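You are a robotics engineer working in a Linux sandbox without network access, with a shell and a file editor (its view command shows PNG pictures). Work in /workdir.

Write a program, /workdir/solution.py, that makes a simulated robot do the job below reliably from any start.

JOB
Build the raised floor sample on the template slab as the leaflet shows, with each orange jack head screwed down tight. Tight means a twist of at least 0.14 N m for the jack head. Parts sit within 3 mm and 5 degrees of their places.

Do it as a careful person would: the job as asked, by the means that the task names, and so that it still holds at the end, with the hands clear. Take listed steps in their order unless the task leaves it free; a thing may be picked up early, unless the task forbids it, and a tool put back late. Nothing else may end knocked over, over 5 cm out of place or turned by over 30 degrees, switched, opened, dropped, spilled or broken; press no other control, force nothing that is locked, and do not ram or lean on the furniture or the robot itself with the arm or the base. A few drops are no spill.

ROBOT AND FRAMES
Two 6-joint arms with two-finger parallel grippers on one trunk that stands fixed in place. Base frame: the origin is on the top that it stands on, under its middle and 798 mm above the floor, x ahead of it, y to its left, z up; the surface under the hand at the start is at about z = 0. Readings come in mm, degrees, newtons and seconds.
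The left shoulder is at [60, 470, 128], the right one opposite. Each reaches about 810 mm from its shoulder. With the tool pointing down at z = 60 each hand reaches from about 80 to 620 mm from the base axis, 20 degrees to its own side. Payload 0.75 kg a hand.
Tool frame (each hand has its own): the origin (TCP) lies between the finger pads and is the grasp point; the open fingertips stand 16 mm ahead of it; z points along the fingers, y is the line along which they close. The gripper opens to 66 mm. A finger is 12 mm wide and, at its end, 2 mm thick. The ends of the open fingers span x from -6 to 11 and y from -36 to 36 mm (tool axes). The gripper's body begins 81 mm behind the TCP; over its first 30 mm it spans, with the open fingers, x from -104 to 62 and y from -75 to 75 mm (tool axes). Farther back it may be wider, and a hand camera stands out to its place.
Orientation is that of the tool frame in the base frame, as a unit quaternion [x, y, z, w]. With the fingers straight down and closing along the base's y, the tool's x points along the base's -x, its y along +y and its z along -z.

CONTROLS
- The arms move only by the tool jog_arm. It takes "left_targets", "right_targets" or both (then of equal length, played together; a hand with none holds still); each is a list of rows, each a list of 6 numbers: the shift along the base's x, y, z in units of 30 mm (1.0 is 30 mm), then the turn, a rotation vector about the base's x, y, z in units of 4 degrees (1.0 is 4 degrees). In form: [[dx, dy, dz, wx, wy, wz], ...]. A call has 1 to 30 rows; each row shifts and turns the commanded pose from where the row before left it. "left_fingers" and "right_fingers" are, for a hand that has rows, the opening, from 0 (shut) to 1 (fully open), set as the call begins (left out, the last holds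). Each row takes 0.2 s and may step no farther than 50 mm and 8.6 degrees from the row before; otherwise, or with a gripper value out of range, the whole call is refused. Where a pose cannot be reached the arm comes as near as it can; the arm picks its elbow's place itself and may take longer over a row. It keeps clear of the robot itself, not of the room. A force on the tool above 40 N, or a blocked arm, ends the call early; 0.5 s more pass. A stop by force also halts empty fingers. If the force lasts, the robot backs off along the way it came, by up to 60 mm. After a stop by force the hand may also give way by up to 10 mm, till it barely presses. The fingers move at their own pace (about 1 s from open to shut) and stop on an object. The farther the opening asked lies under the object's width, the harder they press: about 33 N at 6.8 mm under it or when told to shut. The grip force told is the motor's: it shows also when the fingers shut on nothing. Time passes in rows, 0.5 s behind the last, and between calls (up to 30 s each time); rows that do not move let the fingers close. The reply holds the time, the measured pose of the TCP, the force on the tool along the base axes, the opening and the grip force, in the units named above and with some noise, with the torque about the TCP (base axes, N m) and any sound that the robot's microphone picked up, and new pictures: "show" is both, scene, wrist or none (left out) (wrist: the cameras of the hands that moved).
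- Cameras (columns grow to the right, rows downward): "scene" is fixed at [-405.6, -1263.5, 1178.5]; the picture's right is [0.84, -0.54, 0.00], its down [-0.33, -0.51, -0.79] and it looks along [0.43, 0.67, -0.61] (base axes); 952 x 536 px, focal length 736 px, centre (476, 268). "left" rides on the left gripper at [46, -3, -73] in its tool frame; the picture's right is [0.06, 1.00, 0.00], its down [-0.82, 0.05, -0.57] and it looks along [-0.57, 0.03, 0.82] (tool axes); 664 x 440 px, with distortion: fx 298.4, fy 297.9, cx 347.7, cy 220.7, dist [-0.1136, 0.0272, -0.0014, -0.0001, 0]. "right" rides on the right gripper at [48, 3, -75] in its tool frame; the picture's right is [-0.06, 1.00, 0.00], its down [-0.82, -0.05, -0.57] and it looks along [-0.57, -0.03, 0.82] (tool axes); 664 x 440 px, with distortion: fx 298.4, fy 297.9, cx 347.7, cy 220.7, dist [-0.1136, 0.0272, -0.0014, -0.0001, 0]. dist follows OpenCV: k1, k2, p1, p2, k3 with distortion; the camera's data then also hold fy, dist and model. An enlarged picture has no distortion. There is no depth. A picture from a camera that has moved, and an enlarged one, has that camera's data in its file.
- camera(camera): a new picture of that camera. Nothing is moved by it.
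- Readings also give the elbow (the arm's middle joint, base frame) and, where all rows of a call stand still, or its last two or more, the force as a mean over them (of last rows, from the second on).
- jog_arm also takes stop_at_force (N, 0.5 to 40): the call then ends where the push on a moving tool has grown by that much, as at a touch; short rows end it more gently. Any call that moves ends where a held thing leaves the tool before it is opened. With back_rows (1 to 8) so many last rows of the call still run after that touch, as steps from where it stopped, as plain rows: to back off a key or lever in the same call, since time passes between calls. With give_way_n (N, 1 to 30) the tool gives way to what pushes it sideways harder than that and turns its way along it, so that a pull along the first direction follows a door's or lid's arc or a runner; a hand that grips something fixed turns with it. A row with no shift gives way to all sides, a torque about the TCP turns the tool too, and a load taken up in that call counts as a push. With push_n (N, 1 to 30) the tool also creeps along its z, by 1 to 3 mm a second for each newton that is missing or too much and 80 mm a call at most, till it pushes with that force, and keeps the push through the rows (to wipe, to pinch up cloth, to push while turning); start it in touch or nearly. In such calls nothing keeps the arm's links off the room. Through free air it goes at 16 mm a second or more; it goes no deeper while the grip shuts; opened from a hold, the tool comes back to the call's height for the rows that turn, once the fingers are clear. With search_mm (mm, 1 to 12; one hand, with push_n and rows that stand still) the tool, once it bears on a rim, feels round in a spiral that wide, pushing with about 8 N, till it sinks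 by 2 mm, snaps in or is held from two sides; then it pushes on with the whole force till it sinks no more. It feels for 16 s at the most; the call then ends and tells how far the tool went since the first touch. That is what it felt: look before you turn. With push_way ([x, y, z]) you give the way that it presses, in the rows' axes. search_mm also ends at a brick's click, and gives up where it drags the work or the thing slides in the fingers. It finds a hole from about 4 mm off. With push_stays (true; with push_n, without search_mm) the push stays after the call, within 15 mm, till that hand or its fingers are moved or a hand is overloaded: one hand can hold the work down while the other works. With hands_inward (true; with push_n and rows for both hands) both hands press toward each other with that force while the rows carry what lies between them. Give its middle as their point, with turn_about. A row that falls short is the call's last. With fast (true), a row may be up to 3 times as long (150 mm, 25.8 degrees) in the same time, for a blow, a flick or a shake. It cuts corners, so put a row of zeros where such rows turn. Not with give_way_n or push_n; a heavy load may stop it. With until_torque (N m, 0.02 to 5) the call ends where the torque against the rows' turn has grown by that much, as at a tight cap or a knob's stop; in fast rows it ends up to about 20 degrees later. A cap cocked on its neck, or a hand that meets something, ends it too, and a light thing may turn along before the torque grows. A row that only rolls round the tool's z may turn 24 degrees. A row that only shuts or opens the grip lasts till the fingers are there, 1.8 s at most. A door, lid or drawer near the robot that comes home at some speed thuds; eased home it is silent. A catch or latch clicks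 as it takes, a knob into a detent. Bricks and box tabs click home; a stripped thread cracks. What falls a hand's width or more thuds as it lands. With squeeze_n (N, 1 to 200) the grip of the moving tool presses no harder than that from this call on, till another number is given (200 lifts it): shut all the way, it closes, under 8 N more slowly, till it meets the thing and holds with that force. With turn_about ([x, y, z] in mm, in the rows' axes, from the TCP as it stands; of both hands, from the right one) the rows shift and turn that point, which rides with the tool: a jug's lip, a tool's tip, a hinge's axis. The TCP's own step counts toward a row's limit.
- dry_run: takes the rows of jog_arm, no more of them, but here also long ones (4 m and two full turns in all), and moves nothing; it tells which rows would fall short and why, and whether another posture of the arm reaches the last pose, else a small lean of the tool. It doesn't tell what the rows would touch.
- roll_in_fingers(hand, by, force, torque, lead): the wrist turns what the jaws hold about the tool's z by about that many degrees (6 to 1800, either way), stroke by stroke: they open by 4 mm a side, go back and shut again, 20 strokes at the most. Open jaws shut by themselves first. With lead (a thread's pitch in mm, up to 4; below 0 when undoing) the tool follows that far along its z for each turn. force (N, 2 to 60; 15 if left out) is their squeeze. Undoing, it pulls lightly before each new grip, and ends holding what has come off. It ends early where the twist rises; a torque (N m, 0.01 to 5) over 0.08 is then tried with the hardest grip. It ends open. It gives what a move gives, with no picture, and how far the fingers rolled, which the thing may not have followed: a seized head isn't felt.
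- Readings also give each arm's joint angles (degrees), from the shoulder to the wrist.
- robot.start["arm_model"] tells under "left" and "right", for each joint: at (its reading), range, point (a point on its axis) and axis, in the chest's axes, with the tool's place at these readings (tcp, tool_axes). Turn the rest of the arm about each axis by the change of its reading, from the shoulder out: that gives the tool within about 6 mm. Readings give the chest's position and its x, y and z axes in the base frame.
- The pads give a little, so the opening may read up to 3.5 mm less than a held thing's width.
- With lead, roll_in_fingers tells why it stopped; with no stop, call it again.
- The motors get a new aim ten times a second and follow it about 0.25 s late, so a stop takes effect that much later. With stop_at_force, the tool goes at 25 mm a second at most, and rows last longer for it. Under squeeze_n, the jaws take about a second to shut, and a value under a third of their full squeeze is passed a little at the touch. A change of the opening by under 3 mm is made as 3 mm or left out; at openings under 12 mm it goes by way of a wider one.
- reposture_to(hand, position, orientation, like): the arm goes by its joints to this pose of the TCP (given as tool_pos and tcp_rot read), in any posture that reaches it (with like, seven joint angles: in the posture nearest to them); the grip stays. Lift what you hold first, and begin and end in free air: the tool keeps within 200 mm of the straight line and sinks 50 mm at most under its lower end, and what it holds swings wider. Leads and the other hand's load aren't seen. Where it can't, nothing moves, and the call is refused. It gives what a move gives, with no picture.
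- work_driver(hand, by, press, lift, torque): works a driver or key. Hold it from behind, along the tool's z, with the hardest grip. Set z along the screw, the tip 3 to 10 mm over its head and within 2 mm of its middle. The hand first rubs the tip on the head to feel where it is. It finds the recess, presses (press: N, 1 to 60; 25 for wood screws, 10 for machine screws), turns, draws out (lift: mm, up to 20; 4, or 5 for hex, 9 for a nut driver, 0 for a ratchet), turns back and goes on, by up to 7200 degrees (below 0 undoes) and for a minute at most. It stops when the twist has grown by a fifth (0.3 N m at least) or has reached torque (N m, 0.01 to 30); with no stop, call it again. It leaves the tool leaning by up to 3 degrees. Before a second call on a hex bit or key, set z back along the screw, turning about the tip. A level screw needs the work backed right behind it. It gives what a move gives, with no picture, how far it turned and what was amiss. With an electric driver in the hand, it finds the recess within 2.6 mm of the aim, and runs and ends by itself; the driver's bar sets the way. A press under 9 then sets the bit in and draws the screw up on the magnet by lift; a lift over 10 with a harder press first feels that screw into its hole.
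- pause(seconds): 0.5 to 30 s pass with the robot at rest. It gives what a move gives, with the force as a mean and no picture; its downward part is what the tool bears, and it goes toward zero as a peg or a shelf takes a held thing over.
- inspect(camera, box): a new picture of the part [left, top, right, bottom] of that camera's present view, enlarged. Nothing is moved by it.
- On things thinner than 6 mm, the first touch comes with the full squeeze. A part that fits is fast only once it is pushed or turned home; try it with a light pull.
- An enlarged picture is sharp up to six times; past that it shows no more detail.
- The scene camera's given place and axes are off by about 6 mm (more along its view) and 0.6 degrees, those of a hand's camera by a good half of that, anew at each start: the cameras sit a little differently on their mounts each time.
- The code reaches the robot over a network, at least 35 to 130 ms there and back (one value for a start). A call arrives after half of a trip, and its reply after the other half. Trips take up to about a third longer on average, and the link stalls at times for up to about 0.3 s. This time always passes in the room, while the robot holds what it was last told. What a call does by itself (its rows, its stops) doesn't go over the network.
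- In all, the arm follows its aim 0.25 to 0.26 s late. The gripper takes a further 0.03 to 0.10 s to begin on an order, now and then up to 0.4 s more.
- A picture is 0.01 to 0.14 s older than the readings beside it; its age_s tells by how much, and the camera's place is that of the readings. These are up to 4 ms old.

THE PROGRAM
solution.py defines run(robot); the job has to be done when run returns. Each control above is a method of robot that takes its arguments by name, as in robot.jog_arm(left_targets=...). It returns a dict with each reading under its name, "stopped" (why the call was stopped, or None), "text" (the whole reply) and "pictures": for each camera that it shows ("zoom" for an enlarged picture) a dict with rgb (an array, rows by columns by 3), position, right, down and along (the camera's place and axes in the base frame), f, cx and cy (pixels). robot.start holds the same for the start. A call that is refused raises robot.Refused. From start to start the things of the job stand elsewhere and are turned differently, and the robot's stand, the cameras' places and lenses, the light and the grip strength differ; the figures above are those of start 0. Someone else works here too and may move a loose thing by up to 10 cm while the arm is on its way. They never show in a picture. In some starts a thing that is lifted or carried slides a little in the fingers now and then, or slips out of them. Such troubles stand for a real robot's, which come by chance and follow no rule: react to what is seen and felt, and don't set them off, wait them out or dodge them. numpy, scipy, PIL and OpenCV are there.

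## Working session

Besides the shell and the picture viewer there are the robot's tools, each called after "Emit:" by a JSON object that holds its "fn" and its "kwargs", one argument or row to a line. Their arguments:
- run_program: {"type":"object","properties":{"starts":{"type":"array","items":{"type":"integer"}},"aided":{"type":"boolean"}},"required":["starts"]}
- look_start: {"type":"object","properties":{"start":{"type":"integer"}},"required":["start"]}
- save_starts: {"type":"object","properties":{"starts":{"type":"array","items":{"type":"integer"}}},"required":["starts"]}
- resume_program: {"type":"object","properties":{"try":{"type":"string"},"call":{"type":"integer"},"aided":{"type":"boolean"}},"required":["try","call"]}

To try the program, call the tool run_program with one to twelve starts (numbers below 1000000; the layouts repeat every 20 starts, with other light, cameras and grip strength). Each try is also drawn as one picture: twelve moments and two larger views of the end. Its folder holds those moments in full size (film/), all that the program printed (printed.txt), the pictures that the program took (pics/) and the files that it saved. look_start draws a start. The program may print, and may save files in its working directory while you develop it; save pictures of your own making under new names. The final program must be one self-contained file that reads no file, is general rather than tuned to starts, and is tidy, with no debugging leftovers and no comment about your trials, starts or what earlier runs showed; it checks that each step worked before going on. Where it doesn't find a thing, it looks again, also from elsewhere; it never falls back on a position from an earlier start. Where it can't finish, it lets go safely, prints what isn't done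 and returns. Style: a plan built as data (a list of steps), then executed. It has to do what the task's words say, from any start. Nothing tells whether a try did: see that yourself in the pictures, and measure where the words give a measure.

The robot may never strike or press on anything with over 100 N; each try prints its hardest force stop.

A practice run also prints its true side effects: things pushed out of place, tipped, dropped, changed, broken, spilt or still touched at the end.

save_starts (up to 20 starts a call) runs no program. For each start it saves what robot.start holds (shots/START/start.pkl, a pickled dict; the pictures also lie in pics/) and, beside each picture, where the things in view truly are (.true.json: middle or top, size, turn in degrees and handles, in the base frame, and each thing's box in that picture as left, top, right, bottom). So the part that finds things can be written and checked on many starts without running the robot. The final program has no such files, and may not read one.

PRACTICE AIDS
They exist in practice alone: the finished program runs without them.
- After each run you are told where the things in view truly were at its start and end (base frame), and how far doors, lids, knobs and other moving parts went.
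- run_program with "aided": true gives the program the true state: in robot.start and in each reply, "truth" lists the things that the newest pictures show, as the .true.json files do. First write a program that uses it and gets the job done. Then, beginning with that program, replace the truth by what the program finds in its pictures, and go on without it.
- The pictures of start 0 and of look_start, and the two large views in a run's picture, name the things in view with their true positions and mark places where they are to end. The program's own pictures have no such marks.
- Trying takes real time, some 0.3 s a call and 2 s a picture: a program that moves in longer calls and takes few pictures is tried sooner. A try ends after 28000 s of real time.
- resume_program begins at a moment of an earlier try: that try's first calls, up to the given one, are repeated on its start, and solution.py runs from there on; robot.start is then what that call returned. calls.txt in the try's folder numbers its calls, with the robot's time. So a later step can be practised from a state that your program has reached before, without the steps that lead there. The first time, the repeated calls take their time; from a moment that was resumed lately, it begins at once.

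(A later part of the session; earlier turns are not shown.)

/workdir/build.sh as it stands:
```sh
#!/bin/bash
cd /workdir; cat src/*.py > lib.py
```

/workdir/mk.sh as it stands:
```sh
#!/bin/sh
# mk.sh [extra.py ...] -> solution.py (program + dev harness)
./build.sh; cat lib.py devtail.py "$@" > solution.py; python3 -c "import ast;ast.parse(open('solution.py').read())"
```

```bash
cd /workdir && cat src/h_job.py
```

```text
# ---------------------------------------------------------------- the job

# Poses of a hand as x, y (from the slab, y toward its own side), z, yaw (toward the other side) and lean.
OVERVIEWS = [(350, 330, 330, 90, 0), (300, 200, 330, 60, 0), (420, 250, 300, 110, 10)]
GAUGING = [(-15, 130, 150, 90, 8), (-15, 130, 150, 15, 8), (-15, 130, 150, 150, 8), (-75, 170, 210, 50, 0),
           (-115, 130, 120, 40, 20), (55, 150, 130, 110, 10)]
SURVEY = [(115, 280, 290, 0, 0), (-45, 330, 320, 0, 0), (30, 450, 330, 90, 0)]
WIDER_SURVEY = SURVEY + [(0, 250, 330, 90, 0), (-70, 80, 300, 10, 0), (130, 450, 300, 0, 10), (-110, 250, 300, 0, -10)]
PARKING = (230, 430, 300, 20, 0)

TIGHT, ATTEMPTS, TIME_LIMIT = 0.24, 5, 3000


@dataclass
class Step:
    action: str
    kind: Kind = SLAB
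    place: tuple = None

    def __str__(self):
        return f"{self.action} {self.kind.name}" + (f" at {self.place[:2]}" if self.place else "")


PLAN = ([Step("gauge")]
        + [Step("set", FOOT, (x, y, 0)) for y in (95, -95) for x in (60, -60)]
        + [Step(action, HEAD, (x, y, 0)) for y in (-95, 95) for x in (60, -60) for action in ("set", "screw")]
        + [Step("set", BATTEN, (x, 0, 90)) for x in (60, -60)]
        + [Step("set", BOARD, (0, y, 0)) for y in (28.5, -28.5)])


def open_places(site, kind):
    return [step.place for step in PLAN if step.action == "set" and step.kind is kind and not site.at(kind, step.place)]


def stance(arm, spot, origin=np.eye(4)):
    x, y, z, yaw, lean = spot
    return arm.within_reach(pointing((origin[0, 3] + x, origin[1, 3] + arm.side * y, z), -arm.side * yaw, lean))


def stepped_back(tool, kind):
    """The pose from which the camera sees the near end of a long part, too."""
    return shifted(tool, unit(tool[:3, 0] * (1, 1, 0)) * 80 * kind.long)


@dataclass
class Hold:
    """A part in a hand, with its pose in the tool frame."""
    arm: Arm
    part: Part
    T: np.ndarray

    def follow(self):
        self.part.T = self.arm.tool @ self.T


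class Builder:
    def __init__(self, robot):
        self.arms = [Arm(robot, "right"), Arm(robot, "left")]
        self.site, self.hold, self.busy = None, None, list(self.arms)

    @property
    def time(self):
        return max(arm.reply["time_s"] for arm in self.arms)

    # ---- getting about

    def travel(self, arm, goal, opening=None):
        """Take the hand and its load to the goal over all that is in the way, with the other hand parked."""
        for other in [other for other in self.busy if other is not arm]:
            self.park(other)
        self.busy = [arm]
        self.fly(arm, goal, opening)

    def park(self, arm):
        self.fly(arm, stance(arm, PARKING), FULL_OPENING)
        self.busy = [other for other in self.busy if other is not arm]

    def fly(self, arm, goal, opening):
        start, top = arm.tool, 140.0
        load = self.hold if self.hold and self.hold.arm is arm else None
        if self.site:
            points = [HAND_BODY, finger_points(arm.opening)]
            if load:
                points.append(apply(load.T, lattice(*zip(load.part.kind.corners.min(0), load.part.kind.corners.max(0)))))
            relief, points = Relief(self.site.bodies(load and load.part), 15.0), np.vstack(points)
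            way = [start] + [arm.model.tool(reading) for reading in arm.readings(arm.reading, goal, 15)]
            top = max(T[2, 3] + HEADROOM - relief.clearance(apply(T, points)) for T in way)
        poses = []
        if norm(difference(goal, start) * (1, 1, 0, 2, 2, 2)) > 25:
            rise, fall = top + 10 - start[2, 3], top - goal[2, 3]
            poses += [raised(start, height) for height in (30, rise) if 0 < height <= rise]
            poses += [raised(goal, max(fall, 15))]
        arm.move(*map(arm.within_reach, poses + [goal]), pace=35 if load else 45, rest=1, opening=opening)

    def withdraw(self, arm, height=HOVER):
        arm.move(*(arm.within_reach(raised(arm.tool, h)) for h in (height / 2, height)), pace=14, rest=1)

    # ---- finding things

    def find_slab(self, arm):
        """A view of the slab from a hand whose errors aren't known yet, and the slab's pose by that view."""
        mat = [([box(*TABLE.T, (0, MAT_HEIGHT), TEAL, False)], np.eye(4))]
        for spot in OVERVIEWS:
            self.travel(arm, stance(arm, spot), FULL_OPENING)
            arm.balance(arm.look())
            view = arm.look()
            for find in search(view, SLAB, [], mat, np.array([(200.0, -320.0), (520.0, 320.0)]), 2, least=0.3):
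                slab = levelled(SLAB.like(find.T, np.eye(4)), MAT_HEIGHT + SLAB_HEIGHT)
                sighting, found = arm.sight_slab(view, slab, mat, 3)
                if found.support > 0.5 and found.count > 40:
                    return sighting, slab
        raise Mishap("the slab isn't found")

    def gauge(self, _step):
        """Calibrate both arms on the slab, which also fixes where the slab is."""
        self.site = slab = None
        for arm in self.arms:
            sighting, seen = self.find_slab(arm)
            slab = seen if slab is None else slab
            arm.sightings, arm.fingertips = [sighting], None
            arm.calibrate(slab)
            for spot in GAUGING:
                self.travel(arm, stance(arm, spot, slab))
                if arm.fingertips is None:
                    arm.sight_fingers(arm.look(apply(arm.tool, FINGERTIP), 34))
                    arm.calibrate(slab)
                sighting, found = arm.sight_slab(arm.look(), slab, [(GROUND, slab)], 4 if spot is GAUGING[0] else 2)
                if found.support > 0.5:
                    arm.sightings.append(sighting)
                    arm.calibrate(slab)
                if arm is self.arms[0]:
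                    slab = levelled(inv(arm.model.base) @ slab, slab[2, 3])
                    arm.calibrate(slab)
            if len(arm.sightings) < 5 or arm.fingertips is None:
                raise Mishap(f"the {arm.name} camera didn't see the slab or the fingers well enough")
        self.site = Site(slab)

    def survey(self, spots):
        """Look over the table with both hands and list the loose parts anew."""
        site, finds = self.site, []
        loose = [part for part in site.parts if part.place is None]
        for arm in sorted(self.arms, key=lambda arm: arm not in self.busy):
            for spot in spots:
                self.travel(arm, stance(arm, spot, site.slab.T), FULL_OPENING)
                view = arm.look()
                for kind in LAYERS[1:]:
                    if open_places(site, kind):
                        finds += site.search(view, kind, view.eye + 60 * view.T[:3, 2], 380, 4, loose)
        site.parts = [part for part in site.parts if part.place is not None]
        for find in sorted(finds, key=lambda find: -find.score):
            wanted = len(site.loose(find.kind)) < len(open_places(site, find.kind))
            if find.score > 0.55 and wanted and site.is_vacant(find):
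                site.parts.append(Part(find.kind, find.T))

    def spot(self, arm, part, half, least):
        """Look for a part around where it was; tells whether it is seen."""
        finds = self.site.search(arm.look(), part.kind, part.middle, half, 3, [part], part.T)
        finds = [find for find in finds if find.score > least and find.support > 0.45]
        if finds:
            best = max(finds, key=lambda find: find.score + find.support - norm(find.middle - part.middle) / 1000)
            part.T = part.kind.like(best.T, part.T)
        return bool(finds)

    def refind(self, arm, part):
        """Look for a part from higher up and from two sides; one that isn't seen is struck off the list."""
        heading = np.degrees(np.arctan2(*(part.middle - arm.shoulder)[1::-1]))
        for yaw in (heading, heading - arm.side * 70):
            position = np.r_[part.middle[:2], 270] - about_z(yaw) @ (60, 0, 0)
            self.travel(arm, arm.within_reach(pointing(position, yaw)), FULL_OPENING)
            if self.spot(arm, part, 230, 0.58):
                return
        self.site.parts.remove(part)
        raise Mishap(f"a {part.kind.name} isn't where it was")

    # ---- setting parts

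    def choose(self, kind, place):
        site = self.site
        places = [place] + [other for other in open_places(site, kind) if other != place]
        for spots in (SURVEY, WIDER_SURVEY):
            if len(site.loose(kind)) < len(places):
                self.survey(spots)
        if not site.loose(kind):
            raise Mishap(f"no {kind.name} is found")
        way = allot(site, self.arms, kind, places)
        if way.part.toppled:
            way = righting(site, self.arms, way.part)
        if way.cost == np.inf:
            raise Mishap(f"no hand can bring a {kind.name} there")
        return way

    def fetch(self, kind, place):
        """Take a part for the place, looking at it from close by first."""
        for _ in range(7):
            way = self.choose(kind, place)
            arm, part = way.arm, way.part
            before = way.pick @ inv(way.grip)
            self.travel(arm, raised(way.pick, HOVER), opening_for(kind))
            if not self.spot(arm, part, 130, 0.5):
                self.refind(arm, part)
                continue
            now = kind.like(part.T, before)
            if norm(difference(now, before)) < 12:
                self.take(arm, part, now @ way.grip)
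                if way.put is not None:
                    return way
                self.set_down()
        raise Mishap(f"the {kind.name} doesn't stay in one place")

    def take(self, arm, part, tool):
        arm.descend(tool)
        arm.grip(0)
        if abs(arm.opening - part.kind.width) > 4:
            raise Mishap(f"the fingers missed the {part.kind.name}")
        T = inv(arm.tool) @ part.T
        T[1, 3] -= apply(T, (0, 0, part.kind.hold))[1]
        self.hold = Hold(arm, part, T)
        self.withdraw(arm, 30)
        if part.kind.long:
            self.examine(arm.look())

    def examine(self, view):
        """See how the part lies in the fingers."""
        hold, kind = self.hold, self.hold.part.kind
        hold.follow()
        others = self.site.bodies(hold.part)
        for shift, turn, reach in ((2, 3, 5), (6, 10, 16)):
            T, support = refit(view, kind, hold.part.T, others, shift, turn, 3, reach)
            if support > 0.5:
                hold.T, hold.part.T = inv(hold.arm.tool) @ T, T
                return
        raise Mishap(f"the {kind.name} has shifted in the fingers")

    def insert(self, way, place):
        """Bring the held part into its seat, measuring part and seat in one picture before each try."""
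        arm, hold, kind = way.arm, self.hold, way.part.kind
        turned = way.put @ inv(way.grip)
        hold.T = kind.like(hold.T, inv(way.grip))
        aside = (self.site.slab.T[:3, 3] - turned[:3, 3]) * (1, 1, 0) * kind.long
        for _ in range(4):
            self.travel(arm, stepped_back(shifted(turned, aside + UP * (kind.depth + 16)) @ inv(hold.T), kind))
            view = arm.look()
            self.examine(view)
            correction = self.site.locate(view, hold.part)
            tool = inv(correction) @ kind.like(self.site.seat(kind, place), turned) @ inv(hold.T)
            if arm.lower(tool, kind.depth, kind.push) < kind.drop:
                return
            self.withdraw(arm, kind.depth + 30)
        raise Mishap(f"the {kind.name} doesn't go into its seat")

    def release(self):
        arm, part = self.hold.arm, self.hold.part
        self.hold.follow()
        self.hold = None
        arm.move(arm.tool, pace=5)
        arm.grip(opening_for(part.kind))
        self.withdraw(arm)

    def measure(self, arm, part, *guesses):
        """Find a part on the slab from where the hand is, starting from the best of the guesses."""
        view = arm.look()
        view.T = self.site.locate(view, part) @ view.T
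        others = self.site.bodies(part)
        T, support = max((refit(view, part.kind, T, others, 3, 2, 2, 6) for T in guesses), key=lambda pair: pair[1])
        if support < 0.45:
            raise Mishap(f"the {part.kind.name} isn't seen in its place")
        part.T = part.kind.like(T, part.T)

    def press(self, arm, part, way):
        """Push a part that sticks on its pegs down with the shut fingers."""
        tool = pose(way.put[:3, 3], way.put[:3, :3])
        top = apply(part.T, (0, 0, part.kind.solids[0].corners[:, 2].max()))
        tips = apply(tool, finger_points(0))
        tool = shifted(tool, top - tips[tips[:, 2] < tips[:, 2].min() + 0.5].mean(0))
        arm.move(arm.within_reach(raised(tool, 30)), pace=15, opening=0)
        arm.grip(0)
        arm.lower(raised(tool, -part.kind.depth), part.kind.depth, 14)
        self.withdraw(arm, 30)

    def set(self, step):
        """Bring a part to its place and see that it sits there."""
        kind, site = step.kind, self.site
        way = self.fetch(kind, step.place)
        arm, part = way.arm, way.part
        self.insert(way, step.place)
        self.release()
        for presses in range(3):
            if kind.long:
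                self.travel(arm, stepped_back(raised(way.put, HOVER), kind), FULL_OPENING)
            self.measure(arm, part, kind.like(site.seat(kind, step.place), part.T), part.T)
            miss = difference(part.T, kind.like(site.seat(kind, step.place), part.T))
            if norm(miss[:2]) > 2.5 or abs(miss[5]) > 3:
                break
            if miss[2] < 2 and tilt_of(part.T) < (1.5 if kind.long else 4):
                part.place = step.place
                return
            if not kind.long or presses == 2:
                break
            self.press(arm, part, way)
        raise Mishap(f"the {kind.name} doesn't sit in its place")

    def screw(self, step):
        """Screw a jack head down till it bears the torque, and see that it has gone the whole way."""
        part = self.site.at(HEAD, step.place)
        judge, grasp = Judge(self.site, HEAD, part), apply(part.T, (0, 0, HEAD.hold))
        cost, arm, tool = cheapest(
            (judge(arm, tool, 0) + (lean / 2.5) ** 2 + 0.3 * judge.blindness(tool) + (arm not in self.busy), arm, tool)
            for arm in self.arms for lean in (0, 2.5, 5) for yaw in range(0, 360, 30)
            for tool in [pointing(grasp, yaw, lean)])
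        if cost == np.inf:
            raise Mishap("no hand reaches the jack head")
        self.travel(arm, raised(tool, HOVER), FULL_OPENING)
        self.measure(arm, part, part.T)
        arm.descend(pose(apply(part.T, (0, 0, HEAD.hold)), tool[:3, :3]))
        tight = arm.roll(1500, TIGHT)
        self.withdraw(arm)
        self.travel(arm, raised(tool, HOVER - THREAD_LENGTH), FULL_OPENING)
        home = raised(self.site.seat(HEAD, step.place), -THREAD_LENGTH)
        self.measure(arm, part, home, raised(home, THREAD_LENGTH / 2), raised(home, THREAD_LENGTH))
        if not tight or part.T[2, 3] - home[2, 3] > 2.5:
            raise Mishap("the jack head isn't down tight")

    # ---- mishaps

    def recover(self):
        """Free the hand that was at work, and find what it had again."""
        arm, hold = self.busy[0], self.hold
        if hold and abs(arm.opening - hold.part.kind.width) < 5:
            return self.set_down()
        self.hold = None
        arm.grip(FULL_OPENING if arm.opening < 20 else arm.opening + 2 * GAP)
        self.withdraw(arm)
        if hold:
            hold.follow()
            kind, middle = hold.part.kind, hold.part.middle
            hold.part.T = shifted(kind.resting(yaw=yaw_of(hold.part.T)), np.r_[middle[:2], MAT_HEIGHT])
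            self.refind(arm, hold.part)

    def set_down(self):
        """Put the held part on the mat."""
        arm, part = self.hold.arm, self.hold.part
        self.hold.follow()
        cost, tool = setting_down(self.site, arm, part, self.hold.T)
        if cost < np.inf:
            self.travel(arm, raised(tool, 20))
            arm.lower(tool, 0, 3.5)
        self.release()

    def attempt(self, step):
        """Do a step, with a few more tries after mishaps; tells whether it is done."""
        for _ in range(ATTEMPTS):
            if self.time > TIME_LIMIT:
                break
            try:
                getattr(self, step.action)(step)
                return True
            except Mishap as mishap:
                print(f"{step}: {mishap}")
                self.calm(self.recover)
        return False

    def calm(self, action, *arguments):
        """Do an action that tidies up after a mishap, once more if it meets one itself."""
        for _ in range(2):
            try:
                return action(*arguments)
            except Mishap as mishap:
                print(mishap)


def run(robot):
    builder = Builder(robot)
    for index, step in enumerate(PLAN):
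        if not builder.attempt(step):
            print("Not done: " + "; ".join(map(str, PLAN[index:])))
            break
    for arm in builder.arms:
        builder.calm(builder.park, arm)
```

```bash
cd /workdir && ./mk.sh
```

```text
(no output)
```

Emit:
{"fn": "run_program", "kwargs": {
  "starts": [21,22,24,20],
  "aided": true
}}

```text
start 21: the program ran to its end; ended at 127 s after 93 calls; force stops 0; side effects: none; picture: runs/013_start21/film.png
truly, at the start (base frame, mm): jack foot middle [501.0, 315.0, 29.0], turned -93.0 degrees; jack foot middle [545.0, -363.0, 29.0], turned -123.0 degrees; jack foot middle [285.0, 255.0, 29.0], turned -90.0 degrees; jack foot middle [285.0, -315.0, 29.0], turned -90.0 degrees; pine batten middle [350.0, -225.0, 31.0], turned 0.0 degrees; drilled floorboard middle [530.0, -140.0, 17.0], turned 0.0 degrees; pine batten middle [350.0, 165.0, 31.0], turned 0.0 degrees; drilled floorboard middle [530.0, 80.0, 17.0], turned 0.0 degrees; jack head middle [305.0, 460.0, 26.0], turned -20.0 degrees; jack head middle [411.0, -306.0, 35.0], turned -23.0 degrees; jack head middle [382.0, 226.0, 35.0], turned 81.0 degrees; jack head middle [280.0, -440.0, 35.0], turned 126.0 degrees; template slab middle [345.0, -30.0, 22.0], turned -90.0 degrees; teal work board middle [495.0, -30.0, 5.0], turned -90.0 degrees; leaflet middle [684.0, -30.0, 142.0], turned -90.0 degrees
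truly, at the end (base frame, mm): jack foot middle [501.0, 315.0, 29.0], turned -93.0 degrees; jack foot middle [545.0, -363.0, 29.0], turned -123.0 degrees; jack foot middle [285.0, 255.0, 29.0], turned -90.0 degrees; jack foot middle [285.0, -315.0, 29.0], turned -90.0 degrees; pine batten middle [350.0, -225.0, 31.0], turned 0.0 degrees; drilled floorboard middle [530.0, -140.0, 17.0], turned 0.0 degrees; pine batten middle [350.0, 165.0, 31.0], turned 0.0 degrees; drilled floorboard middle [530.0, 80.0, 17.0], turned 0.0 degrees; jack head middle [305.0, 460.0, 26.0], turned -20.0 degrees; jack head middle [411.0, -306.0, 35.0], turned -23.0 degrees; jack head middle [382.0, 226.0, 35.0], turned 81.0 degrees; jack head middle [280.0, -440.0, 35.0], turned 126.0 degrees
gauge slab: the right camera didn't see the slab or the fingers well enough
gauge slab: the right camera didn't see the slab or the fingers well enough
gauge slab: the right camera didn't see the slab or the fingers well enough
gauge slab: the right camera didn't see the slab or the fingers well enough
gauge slab: the right camera didn't see the slab or the fingers well enough
Not done: gauge slab; set jack foot at (60, 95); set jack foot at (-60, 95); set jack foot at (60, -95); set jack foot at (-60, -95); set jack head at (60, -95); screw jack head at (60, -95); set jack head at (-60, -95); screw jack head at (-60, -95); set jack head at (60, 95); screw jack head at (60, 95); set jack head at (-60, 95); screw jack head at (-60, 95); set batten at (60, 0); set batten at (-60, 0); set floorboard at (0, 28.5); set floorboard at (0, -28.5)

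start 22: the program ran to its end; ended at 1511 s after 771 calls; force stops 0; side effects: none; picture: runs/013_start22/film.png
truly, at the start (base frame, mm): jack foot middle [377.0, 240.0, 29.0], turned -52.0 degrees; jack foot middle [395.0, -367.0, 29.0], turned -179.0 degrees; jack foot middle [386.0, 331.0, 29.0], turned 101.0 degrees; jack foot middle [524.0, -315.0, 29.0], turned 152.0 degrees; pine batten middle [350.0, -225.0, 31.0], turned 0.0 degrees; drilled floorboard middle [530.0, -140.0, 17.0], turned 0.0 degrees; pine batten middle [350.0, 165.0, 31.0], turned 0.0 degrees; drilled floorboard middle [527.0, 165.0, 17.0], turned 7.0 degrees; jack head middle [513.0, 338.0, 35.0], turned -93.0 degrees; jack head middle [489.0, -457.0, 35.0], turned -89.0 degrees; jack head middle [282.0, 371.0, 35.0], turned 136.0 degrees; jack head middle [316.0, -371.0, 35.0], turned 169.0 degrees; template slab middle [345.0, -30.0, 22.0], turned -90.0 degrees; teal work board middle [495.0, -30.0, 5.0], turned -90.0 degrees; leaflet middle [684.0, -30.0, 142.0], turned -90.0 degrees
truly, at the end (base frame, mm): jack foot middle [405.0, 65.0, 49.0], turned -90.0 degrees; jack foot middle [405.0, -125.0, 49.0], turned -89.0 degrees; jack foot middle [284.0, 65.0, 49.0], turned 0.0 degrees; jack foot middle [284.0, -125.0, 49.0], turned 180.0 degrees; pine batten middle [405.0, -30.0, 106.0], turned 90.0 degrees; drilled floorboard middle [282.0, -262.0, 17.0], turned -90.0 degrees; pine batten middle [284.0, -29.0, 106.0], turned -90.0 degrees; drilled floorboard middle [344.0, -1.0, 121.0], turned 89.0 degrees; jack head middle [284.0, 65.0, 75.0], turned -122.0 degrees; jack head middle [405.0, -125.0, 75.0], turned 25.0 degrees; jack head middle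 [405.0, 65.0, 75.0], turned 47.0 degrees; jack head middle [284.0, -125.0, 75.0], turned -162.0 degrees
gauge slab: the slab isn't found
screw jack head at (60, -95): the jack head isn't down tight
screw jack head at (-60, -95): the jack head isn't down tight
screw jack head at (60, 95): the jack head isn't down tight
screw jack head at (60, 95): the jack head isn't down tight
screw jack head at (60, 95): the jack head isn't down tight
screw jack head at (-60, 95): the jack head isn't down tight
set floorboard at (0, 28.5): the floorboard doesn't sit in its place
set floorboard at (0, 28.5): a floorboard isn't where it was
set floorboard at (0, 28.5): the slab isn't seen where it was
set floorboard at (0, 28.5): the slab isn't seen where it was
set floorboard at (0, 28.5): the slab isn't seen where it was
Not done: set floorboard at (0, 28.5); set floorboard at (0, -28.5)

start 24: the program ran to its end; ended at 412 s after 247 calls; force stops 0; side effects: none; picture: runs/013_start24/film.png
truly, at the start (base frame, mm): jack foot middle [478.0, 251.0, 29.0], turned -89.0 degrees; jack foot middle [368.0, -293.0, 29.0], turned -95.0 degrees; jack foot middle [285.0, 255.0, 29.0], turned -90.0 degrees; jack foot middle [269.0, -317.0, 29.0], turned 134.0 degrees; pine batten middle [350.0, -225.0, 31.0], turned 0.0 degrees; drilled floorboard middle [530.0, -140.0, 17.0], turned 0.0 degrees; pine batten middle [350.0, 165.0, 31.0], turned 0.0 degrees; drilled floorboard middle [530.0, 80.0, 17.0], turned 0.0 degrees; jack head middle [507.0, 348.0, 35.0], turned 38.0 degrees; jack head middle [513.0, -370.0, 35.0], turned 81.0 degrees; jack head middle [400.0, 262.0, 35.0], turned -162.0 degrees; jack head middle [320.0, -411.0, 35.0], turned 25.0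 degrees; template slab middle [345.0, -30.0, 22.0], turned -90.0 degrees; teal work board middle [495.0, -30.0, 5.0], turned -90.0 degrees; leaflet middle [684.0, -30.0, 142.0], turned -90.0 degrees
truly, at the end (base frame, mm): jack foot middle [404.0, 65.0, 49.0], turned 180.0 degrees; jack foot middle [405.0, -125.0, 49.0], turned 1.0 degrees; jack foot middle [284.0, 66.0, 49.0], turned -90.0 degrees; jack foot middle [284.0, -126.0, 49.0], turned 180.0 degrees; pine batten middle [350.0, -225.0, 31.0], turned 0.0 degrees; drilled floorboard middle [530.0, -140.0, 17.0], turned 0.0 degrees; pine batten middle [350.0, 165.0, 31.0], turned 0.0 degrees; drilled floorboard middle [530.0, 80.0, 17.0], turned 0.0 degrees; jack head middle [507.0, 348.0, 35.0], turned 38.0 degrees; jack head middle [405.0, -125.0, 75.0], turned -172.0 degrees; jack head middle [400.0, 262.0, 35.0], turned -162.0 degrees; jack head middle [250.0, -390.0, 32.0], turned 101.0 degrees
screw jack head at (60, -95): the jack head isn't down tight
set jack head at (-60, -95): the right arm stopped: stopped in row 5 (right hand): the held thing left the tool; the commanded pose is now the measured one
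set jack head at (-60, -95): the right arm stopped: out of reach
set jack head at (-60, -95): the right arm stopped: out of reach
set jack head at (-60, -95): the right arm stopped: out of reach
set jack head at (-60, -95): the right arm stopped: out of reach
Not done: set jack head at (-60, -95); screw jack head at (-60, -95); set jack head at (60, 95); screw jack head at (60, 95); set jack head at (-60, 95); screw jack head at (-60, 95); set batten at (60, 0); set batten at (-60, 0); set floorboard at (0, 28.5); set floorboard at (0, -28.5)

start 20: the program ran to its end; ended at 1860 s after 863 calls; force stops 0; side effects: none; picture: runs/013_start20/film.png
truly, at the start (base frame, mm): jack foot middle [501.0, 271.0, 29.0], turned -16.0 degrees; jack foot middle [371.0, -293.0, 29.0], turned 107.0 degrees; jack foot middle [328.0, 334.0, 29.0], turned 144.0 degrees; jack foot middle [309.0, -379.0, 29.0], turned 102.0 degrees; pine batten middle [350.0, -225.0, 31.0], turned 0.0 degrees; drilled floorboard middle [530.0, -140.0, 17.0], turned 0.0 degrees; pine batten middle [306.0, 175.0, 31.0], turned 168.0 degrees; drilled floorboard middle [530.0, 80.0, 17.0], turned 0.0 degrees; jack head middle [425.0, 424.0, 26.0], turned 64.0 degrees; jack head middle [459.0, -486.0, 25.0], turned 178.0 degrees; jack head middle [310.0, 476.0, 26.0], turned 69.0 degrees; jack head middle [493.0, -314.0, 35.0], turned 106.0 degrees; template slab middle [345.0, -30.0, 22.0], turned -90.0 degrees; teal work board middle [495.0, -30.0, 5.0], turned -90.0 degrees; leaflet middle [684.0, -30.0, 142.0], turned -90.0 degrees; spirit level middle [680.0, -565.0, 26.0], turned 0.0 degrees
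truly, at the end (base frame, mm): jack foot middle [406.0, 64.0, 49.0], turned -90.0 degrees; jack foot middle [405.0, -125.0, 49.0], turned 179.0 degrees; jack foot middle [285.0, 65.0, 49.0], turned 90.0 degrees; jack foot middle [285.0, -125.0, 49.0], turned -179.0 degrees; pine batten middle [350.0, -225.0, 31.0], turned 0.0 degrees; drilled floorboard middle [530.0, -140.0, 17.0], turned 0.0 degrees; pine batten middle [306.0, 175.0, 31.0], turned 168.0 degrees; drilled floorboard middle [530.0, 80.0, 17.0], turned 0.0 degrees; jack head middle [464.0, 212.0, 35.0], turned 27.0 degrees; jack head middle [285.0, -125.0, 75.0], turned -87.0 degrees; jack head middle [310.0, 476.0, 26.0], turned 69.0 degrees; jack head middle [405.0, -125.0, 75.0], turned -136.0 degrees
gauge slab: the slab isn't found
screw jack head at (60, -95): the jack head isn't down tight
screw jack head at (-60, -95): the jack head isn't down tight
set jack head at (60, 95): no jack head is found
set jack head at (60, 95): the jack head doesn't go into its seat
set jack head at (60, 95): the jack head doesn't go into its seat
set jack head at (60, 95): the jack head doesn't go into its seat
set jack head at (60, 95): the jack head doesn't go into its seat
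Not done: set jack head at (60, 95); screw jack head at (60, 95); set jack head at (-60, 95); screw jack head at (-60, 95); set batten at (60, 0); set batten at (-60, 0); set floorboard at (0, 28.5); set floorboard at (0, -28.5)
```

```bash
cd /workdir && for s in 21 22 24 20; do tail -1 runs/013_start$s/notes.txt; done; head -40 runs/013_start21/notes.txt | cut -c1-250; ls runs/013_start21 runs/013_start21/pics | head -40
```

```text
[93 t128 w313] END
[771 t1511 w3422] END
[247 t412 w997] END
[863 t1860 w4450] END
[0 t0 w0] STEP 0 gauge slab
[3 t6 w13]    ! inspect None {'0.88 times; it has an f, cx and cy of its own': ''}
[4 t6 w15]    ! inspect None {'0.88 times; it has an f, cx and cy of its own': ''}
[4 t6 w16]   slab right 0.61 65
[6 t9 w23]    ! inspect None {'2.18 times; it has an f, cx and cy of its own': ''}
[6 t9 w23]   fingers 0.52 [ 2.9 -2.2 -5.3]
[7 t9 w25]    ! inspect None {'0.88 times; it has an f, cx and cy of its own': ''}
[7 t9 w26]   slab right 0.41 93
[9 t12 w32]    ! inspect None {'0.88 times; it has an f, cx and cy of its own': ''}
[9 t12 w32]   slab right 0.09 11
[11 t17 w42]    ! inspect None {'0.88 times; it has an f, cx and cy of its own': ''}
[11 t17 w42]   slab right 0.3 48
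[13 t20 w50]    ! inspect None {'0.88 times; it has an f, cx and cy of its own': ''}
[13 t20 w50]   slab right 0.49 78
[15 t22 w56]    ! inspect None {'0.88 times; it has an f, cx and cy of its own': ''}
[15 t22 w56]   slab right 0.15 28
[17 t25 w63]    ! inspect None {'0.88 times; it has an f, cx and cy of its own': ''}
[17 t25 w63]   slab right 0.28 60
[17 t25 w63] MISHAP gauge slab: the right camera didn't see the slab or the fingers well enough [(0.29, 59), (0.28, 60)]
[21 t30 w75]    ! inspect None {'0.88 times; it has an f, cx and cy of its own': ''}
[22 t30 w77]    ! inspect None {'0.88 times; it has an f, cx and cy of its own': ''}
[22 t30 w78]   slab right 0.62 74
[24 t33 w88]    ! inspect None {'2.17 times; it has an f, cx and cy of its own': ''}
[24 t33 w88]   fingers 0.51 [ 2.9 -2.2 -5.3]
[25 t33 w90]    ! inspect None {'0.88 times; it has an f, cx and cy of its own': ''}
[25 t33 w90]   slab right 0.41 105
[27 t36 w98]    ! inspect None {'0.88 times; it has an f, cx and cy of its own': ''}
[27 t36 w98]   slab right 0.09 10
[29 t40 w109]    ! inspect None {'0.88 times; it has an f, cx and cy of its own': ''}
[29 t40 w109]   slab right 0.4 63
[31 t44 w115]    ! inspect None {'0.88 times; it has an f, cx and cy of its own': ''}
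[31 t44 w115]   slab right 0.5 77
[33 t46 w120]    ! inspect None {'0.88 times; it has an f, cx and cy of its own': ''}
[33 t46 w120]   slab right 0.14 25
[35 t49 w125]    ! inspect None {'0.88 times; it has an f, cx and cy of its own': ''}
[35 t49 w125]   slab right 0.27 60
[35 t49 w125] MISHAP gauge slab: the right camera didn't see the slab or the fingers well enough [(0.28, 58), (0.27, 60)]
[39 t53 w135]    ! inspect None {'0.88 times; it has an f, cx and cy of its own': ''}
[40 t53 w137]    ! inspect None {'0.88 times; it has an f, cx and cy of its own': ''}
[40 t53 w138]   slab right 0.62 72
runs/013_start21:
calls.txt
film
film.png
log.pkl
notes.txt
pics
printed.txt
snaps.pkl
solution.py

runs/013_start21/pics:
000_left.json
000_left.png
000_right.json
000_right.png
000_scene.json
000_scene.png
004_zoom.json
004_zoom.png
005_zoom.json
005_zoom.png
007_zoom.json
007_zoom.png
008_zoom.json
008_zoom.png
011_zoom.json
011_zoom.png
013_zoom.json
013_zoom.png
016_zoom.json
016_zoom.png
018_zoom.json
018_zoom.png
020_zoom.json
020_zoom.png
025_zoom.json
025_zoom.png
026_zoom.json
026_zoom.png
```

```bash
cd /workdir && cut -c1-260 runs/013_start22/notes.txt | head -150
```

```text
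[0 t0 w0] STEP 0 gauge slab
[3 t6 w14]    ! inspect None {'0.88 times; it has an f, cx and cy of its own': ''}
[4 t6 w16]    ! inspect None {'0.88 times; it has an f, cx and cy of its own': ''}
[4 t6 w17]   slab right 0.34 39
[6 t10 w24]    ! inspect None {'0.88 times; it has an f, cx and cy of its own': ''}
[7 t10 w25]    ! inspect None {'0.88 times; it has an f, cx and cy of its own': ''}
[7 t10 w26]   slab right 0.37 37
[9 t13 w35]    ! inspect None {'0.88 times; it has an f, cx and cy of its own': ''}
[10 t13 w37]    ! inspect None {'0.88 times; it has an f, cx and cy of its own': ''}
[10 t13 w38]   slab right 0.31 34
[10 t13 w38] MISHAP gauge slab: the slab isn't found [(0.39, 51), (0.31, 34)]
[14 t19 w49]    ! inspect None {'0.88 times; it has an f, cx and cy of its own': ''}
[15 t19 w51]    ! inspect None {'0.88 times; it has an f, cx and cy of its own': ''}
[15 t19 w53]   slab right 0.69 81
[17 t22 w61]    ! inspect None {'2.02 times; it has an f, cx and cy of its own': ''}
[17 t22 w61]   fingers 0.64 [-0.8 -1.3 -0.2]
[18 t22 w62]    ! inspect None {'0.88 times; it has an f, cx and cy of its own': ''}
[18 t22 w62]   slab right 0.66 174
[20 t26 w70]    ! inspect None {'0.88 times; it has an f, cx and cy of its own': ''}
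[20 t26 w70]   slab right 0.7 73
[22 t31 w81]    ! inspect None {'0.88 times; it has an f, cx and cy of its own': ''}
[22 t31 w81]   slab right 0.7 114
[24 t34 w91]    ! inspect None {'0.88 times; it has an f, cx and cy of its own': ''}
[24 t34 w91]   slab right 0.73 105
[26 t36 w97]    ! inspect None {'0.88 times; it has an f, cx and cy of its own': ''}
[26 t36 w97]   slab right 0.65 96
[28 t39 w107]    ! inspect None {'0.88 times; it has an f, cx and cy of its own': ''}
[28 t39 w107]   slab right 0.64 114
[31 t46 w119]    ! inspect None {'0.88 times; it has an f, cx and cy of its own': ''}
[32 t46 w120]    ! inspect None {'0.88 times; it has an f, cx and cy of its own': ''}
[32 t46 w121]   slab left 0.73 79
[34 t50 w128]    ! inspect None {'1.99 times; it has an f, cx and cy of its own': ''}
[34 t50 w128]   fingers 0.6 [ 1.7 -3.1 -6.3]
[35 t50 w129]    ! inspect None {'0.88 times; it has an f, cx and cy of its own': ''}
[35 t50 w129]   slab left 0.73 193
[37 t53 w138]    ! inspect None {'0.88 times; it has an f, cx and cy of its own': ''}
[37 t53 w138]   slab left 0.77 87
[39 t57 w148]    ! inspect None {'0.88 times; it has an f, cx and cy of its own': ''}
[39 t57 w148]   slab left 0.78 113
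[41 t61 w157]    ! inspect None {'0.88 times; it has an f, cx and cy of its own': ''}
[41 t61 w157]   slab left 0.77 126
[43 t63 w161]    ! inspect None {'0.88 times; it has an f, cx and cy of its own': ''}
[43 t63 w161]   slab left 0.69 105
[45 t66 w167]    ! inspect None {'0.88 times; it has an f, cx and cy of its own': ''}
[45 t66 w168]   slab left 0.71 150
[45 t66 w168] cal right [ 0.   0.2 -0.7 -2.3  0.6 -1.7  0.3  0.3 -1.1 -0.2  0.2 -0.   1.4 -0.6  0.1 -0.1  0.  -0. ] chi 25.83 slab [351.9 -34.   35.    0.   -0.8]
[45 t66 w168] cal left [-0.   0.1 -0.  -1.9  0.3  1.5 15.   1.4 -0.2  0.1 -0.2 -0.2  3.1 -1.5  6.7  0.1 -0.3 -0.2] chi 18.4 slab [351.9 -34.   35.    0.   -0.8]
[45 t66 w168] STEP 1 set jack foot at (60, 95)
[47 t70 w177]    ! inspect None {'0.88 times; it has an f, cx and cy of its own': ''}
[47 t70 w177]    search jack foot 
[47 t70 w178]    search jack head 0.76(0.78) [525. 332.  34.] t0
[47 t70 w180]    search batten 
[47 t70 w181]    search floorboard 0.74(0.74) [536. 159.  17.] t0 | 0.64(0.69) [ 535. -146.   15.] t0
[49 t76 w194]    ! inspect None {'0.88 times; it has an f, cx and cy of its own': ''}
[49 t76 w194]    search jack foot 0.79(0.81) [399. 326.  27.] t1 | 0.74(0.78) [388. 235.  27.] t0
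[49 t76 w194]    search jack head 0.75(0.73) [526. 332.  33.] t0 | 0.71(0.76) [294. 367.  35.] t0
[49 t76 w197]    search batten 0.69(0.81) [359. 161.  30.] t1
[49 t76 w198]    search floorboard 0.61(0.68) [538. 159.  15.] t0
[51 t84 w211]    ! inspect None {'0.88 times; it has an f, cx and cy of its own': ''}
[51 t84 w211]    search jack foot 0.76(0.75) [397. 326.  27.] t0 | 0.72(0.66) [387. 234.  28.] t0
[51 t84 w211]    search jack head 0.79(0.78) [293. 368.  33.] t0 | 0.63(0.71) [525. 331.  33.] t0 | 0.49(0.48) [535. 115.  34.] t0
[51 t84 w214]    search batten 0.79(0.80) [359. 161.  30.] t1
[51 t84 w214]    search floorboard 0.56(0.50) [538. 157.  15.] t0
[54 t92 w230]    ! inspect None {'0.88 times; it has an f, cx and cy of its own': ''}
[54 t92 w231]    search jack foot 0.78(0.79) [ 526. -323.   27.] t0
[54 t92 w231]    search jack head 0.81(0.78) [ 488. -464.   34.] t0
[54 t92 w233]    search batten 
[54 t92 w233]    search floorboard 0.79(0.81) [ 534. -147.   16.] t0
[56 t97 w243]    ! inspect None {'0.88 times; it has an f, cx and cy of its own': ''}
[56 t97 w243]    search jack foot 0.79(0.81) [ 397. -373.   27.] t1 | 0.76(0.76) [ 527. -323.   26.] t0
[56 t97 w243]    search jack head 0.86(0.83) [ 316. -375.   37.] t1 | 0.78(0.74) [ 489. -464.   33.] t0
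[56 t97 w245]    search batten 0.71(0.84) [ 353. -230.   31.] t0
[56 t97 w246]    search floorboard 
[58 t104 w259]    ! inspect None {'0.88 times; it has an f, cx and cy of its own': ''}
[58 t104 w260]    search jack foot 0.76(0.79) [ 396. -373.   29.] t1
[58 t104 w260]    search jack head 0.78(0.77) [ 318. -375.   35.] t0 | 0.78(0.74) [ 489. -464.   36.] t0
[58 t104 w262]    search batten 0.76(0.77) [ 354. -229.   30.] t0
[58 t104 w263]    search floorboard 0.63(0.62) [ 535. -146.   16.] t0
[58 t104 w263]   has jack head [ 316.7 -375.6   11.8    1.2    0. ]
[58 t104 w263]   has jack head [ 488.2 -464.1    9.5    0.2   -0. ]
[58 t104 w263]   has floorboard [ 534.3 -147.5    8.4    0.4   89. ]
[58 t104 w263]   has batten [358.7 161.6   9.1   1.1  -0.8]
[58 t104 w263]   has jack foot [ 396.5 -373.8    6.7    1.2    0. ]
[58 t104 w263]   has jack foot [398.5 326.    7.5   1.1  10.3]
[58 t104 w263]   has jack head [293.4 368.3   8.    0.    0. ]
[58 t104 w263]   has jack foot [ 525.9 -323.4    7.1    0.8   61.7]
[58 t104 w263]   has jack head [525.1 331.2   8.7   0.7   0. ]
[58 t104 w263]   has batten [ 353.7 -228.7    9.1    0.5   -0.7]
[58 t104 w263]   has floorboard [536.  159.1   9.9   0.5  96.5]
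[58 t104 w263]   has jack foot [388.3 235.4   6.9   0.3  37.4]
[58 t104 w263]   way 0.41 left [388.3 235.4   6.9   0.3  37.4] lean 0.27 0.0 yaw -53 -91 grip [ 0.  0. 26.] leeway 44.52 26.92
[61 t113 w282]    ! inspect None {'0.88 times; it has an f, cx and cy of its own': ''}
[61 t113 w282]    search jack foot 0.69(0.67) [388. 235.  28.] t0 | 0.69(0.67) [388. 235.  28.] t0
[65 t117 w293]   down [-0.1  0.4 -0.3  0.3  0.  -0.1] F 1.3
[67 t120 w303]   took 39.1 27.1
[69 t123 w312]    ! inspect None {'0.88 times; it has an f, cx and cy of its own': ''}
[69 t123 w312]     refit jack foot 0.59 [-0.2 -0.1  0.6 -0.  -0.1  0.1]
[69 t123 w312]   held [ 0.1 -0.2  0.6  0.1 -0.   0.1] w 39.1
[69 t123 w312]     locate [(0.67, 108)] slab [352.3 -34.4  35.    0.   -0.8] corr [-0.1  0.1  0.1 -0.1 -0.1  0. ]
[83 t134 w344]   lower 0.02 -3.2,1.6,23.2,0.2:1 -1.2,0.8,19.9,-0.1:2 -0.5,1.9,16.7,-0.1:1 1.1,0.1,14.8,-0.1:1 -0.2,0.6,11.7,-0.1:1 0.3,0.1,10.9,-0.0:1 0.2,-0.3,9.9,-0.0:2 0.1,-0.2,7.7,-0.0:2 0.1,-0.1,5.9,-0.0:1 -0.1,0.2,3.0,-0.0:1 -0.4,0.6,1.0,0.0:-0 -0.2,0.2,
[87 t138 w356]    ! inspect None {'0.88 times; it has an f, cx and cy of its own': ''}
[87 t138 w356]     locate [(0.79, 159)] slab [352.  -33.1  35.    0.   -0.9] corr [-0.   0.   0.1 -0.  -0.1 -0. ]
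[87 t138 w356]     refit jack foot 0.6 [-1.   1.3  0.1  0.2  0.5 -0.1]
[87 t138 w356]     refit jack foot 0.62 [ 0.1  1.6  0.2 -0.1 -1.6  1.4]
[87 t138 w356]   measured jack foot [ 60.7  94.9  -5.9   1.5 -88.5]
[87 t138 w356] STEP 2 set jack foot at (-60, 95)
[87 t138 w356]   way 0.45 left [398.5 326.    7.5   1.1  10.3] lean 1.08 0.0 yaw 10 -91 grip [ 0.  0. 26.] leeway 41.31 40.88
[89 t143 w364]    ! inspect None {'0.88 times; it has an f, cx and cy of its own': ''}
[89 t143 w364]    search jack foot 0.75(0.74) [399. 326.  28.] t0 | 0.75(0.74) [399. 326.  28.] t0
[93 t147 w373]   down [ 0.9 -0.3  0.5  0.  -0.1 -0.3] F 1.7
[95 t150 w380]   took 41.0 27.2
[97 t154 w392]    ! inspect None {'0.88 times; it has an f, cx and cy of its own': ''}
[97 t154 w392]     refit jack foot 0.6 [-0.1  0.1  1.2  0.1 -0.6  0.2]
[97 t154 w392]   held [-0.1 -0.1  1.1  0.6  0.1  0.2] w 41.0
[97 t154 w392]     locate [(0.77, 93)] slab [352.  -33.8  35.    0.   -0.8] corr [-0. -0.  0.  0. -0. -0.]
[111 t165 w424]   lower 0.13 -3.4,2.9,25.3,-0.3:2 -1.8,1.8,22.5,-0.0:2 -1.2,2.4,18.8,0.1:0 1.4,1.7,16.1,0.2:-0 1.5,0.8,14.5,0.2:1 1.2,-2.1,13.4,-0.0:1 0.6,-0.7,10.8,0.2:-1 -0.5,0.1,8.9,-0.3:1 -0.5,0.2,6.8,0.2:0 -0.7,0.3,5.3,-0.3:1 -0.2,-0.5,4.2,-0.3:1 0.0,-0.6
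[115 t170 w437]    ! inspect None {'0.88 times; it has an f, cx and cy of its own': ''}
[115 t170 w437]     locate [(0.79, 132)] slab [351.9 -33.8  35.    0.   -0.8] corr [-0.  -0.  -0.2  0.  -0.  -0. ]
[115 t170 w437]     refit jack foot 0.63 [-0.4  0.7  0.4  0.5 -0.1  0.5]
[115 t170 w437]     refit jack foot 0.64 [-0.5  1.1  0.3  0.7  0.2  0.6]
[115 t170 w437]   measured jack foot [-60.5  95.8  -5.6   0.6 -89.7]
[115 t170 w437] STEP 3 set jack foot at (60, -95)
[115 t170 w437]   way 0.46 right [ 396.5 -373.8    6.7    1.2    0. ] lean 1.17 0.0 yaw 0 89 grip [ 0.  0. 26.] leeway 41.52 36.66
[118 t176 w449]    ! inspect None {'0.88 times; it has an f, cx and cy of its own': ''}
[118 t176 w449]    search jack foot 0.76(0.75) [ 399. -373.   28.] t0 | 0.76(0.75) [ 399. -373.   28.] t0
[122 t180 w456]   down [-0.2  0.   0.2  0.1  0.   0.3] F 2.1
[124 t183 w464]   took 39.1 26.4
[126 t187 w476]    ! inspect None {'0.88 times; it has an f, cx and cy of its own': ''}
[126 t187 w476]     refit jack foot 0.78 [-0.1  0.5  0.9  0.1  0.9  0.5]
[126 t187 w476]   held [ 0.5  0.1  0.9  0.9 -0.1  0.5] w 39.1
[126 t187 w477]     locate [(0.71, 138)] slab [352.  -34.   35.    0.   -0.9] corr [-0.1 -0.   0.2  0.  -0.1 -0. ]
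[137 t196 w504]   lower -0.09 -0.6,-2.9,19.5,-0.2:0 -1.2,-0.4,17.3,0.0:1 -0.9,-0.2,14.6,0.0:2 -0.5,0.4,12.5,-0.1:1 0.4,-0.6,10.0,-0.1:1 -0.3,-0.2,8.3,0.1:2 -0.2,0.2,5.7,0.1:0 -0.1,0.2,4.7,0.1:1 -0.1,0.3,1.9,0.1:1 0.5,0.8,0.5,0.1:1 0.3,0.8,-0.1,0.1:8
[141 t199 w516]    ! inspect None {'0.88 times; it has an f, cx and cy of its own': ''}
[141 t199 w516]     locate [(0.72, 154)] slab [351.9 -34.3  35.    0.   -0.9] corr [-0.   0.   0.1 -0.  -0.   0. ]
[141 t199 w516]     refit jack foot 0.79 [-0.8  0.2 -0.3 -0.2  0.1 -0.2]
[141 t199 w516]     refit jack foot 0.78 [-1.3 -0.7  0.  -0.3  0.3 -0.2]
[141 t199 w516]   measured jack foot [ 59.2 -94.6  -6.3   0.2  89.8]
[141 t199 w516] STEP 4 set jack foot at (-60, -95)
[141 t199 w516]   way 0.48 right [ 525.9 -323.4    7.1    0.8   61.7] lean 0.8 0.0 yaw 62 89 grip [ 0.  0. 26.] leeway 34.66 49.46
[143 t202 w525]    ! inspect None {'0.88 times; it has an f, cx and cy of its own': ''}
[143 t202 w525]    search jack foot 0.76(0.78) [ 527. -322.   29.] t0 | 0.76(0.78) [ 527. -322.   29.] t0
[147 t206 w539]   down [ 0.7 -0.5 -0.5  0.1 -0.1 -0.3] F 2.2
[149 t209 w550]   took 40.9 26.8
[151 t213 w561]    ! inspect None {'0.88 times; it has an f, cx and cy of its own': ''}
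[151 t213 w561]     refit jack foot 0.79 [ 0.1  0.6 -1.   0.6  0.   3.1]
[151 t213 w561]   held [ 0.6 -0.1 -1.   0.1 -0.5  3.1] w 40.9
[151 t213 w561]     locate [(0.71, 138)] slab [351.6 -33.7  35.    0.   -0.9] corr [ 0.  -0.  -0.3  0.   0.1  0. ]
[163 t222 w590]   lower -0.36 -1.7,-4.1,18.3,-0.1:1 -1.4,-2.8,15.0,-0.2:-0 -0.7,-2.0,12.1,-0.3:0 -0.2,-1.4,10.0,-0.0:-1 1.1,1.2,9.8,-0.2:0 1.2,2.1,8.4,-0.1:1 0.1,2.9,7.3,0.4:1 -0.3,0.4,4.3,0.1:1 -0.4,-0.4,3.3,0.0:1 -0.6,-0.4,1.6,0.1:2 -0.5,-0.6,-0.2,0.1:2 -0.4
[167 t226 w604]    ! inspect None {'0.88 times; it has an f, cx and cy of its own': ''}
[167 t226 w604]     locate [(0.73, 177)] slab [352.  -34.1  35.    0.   -1. ] corr [ 0.  -0.  -0.3  0.1  0.   0. ]
```

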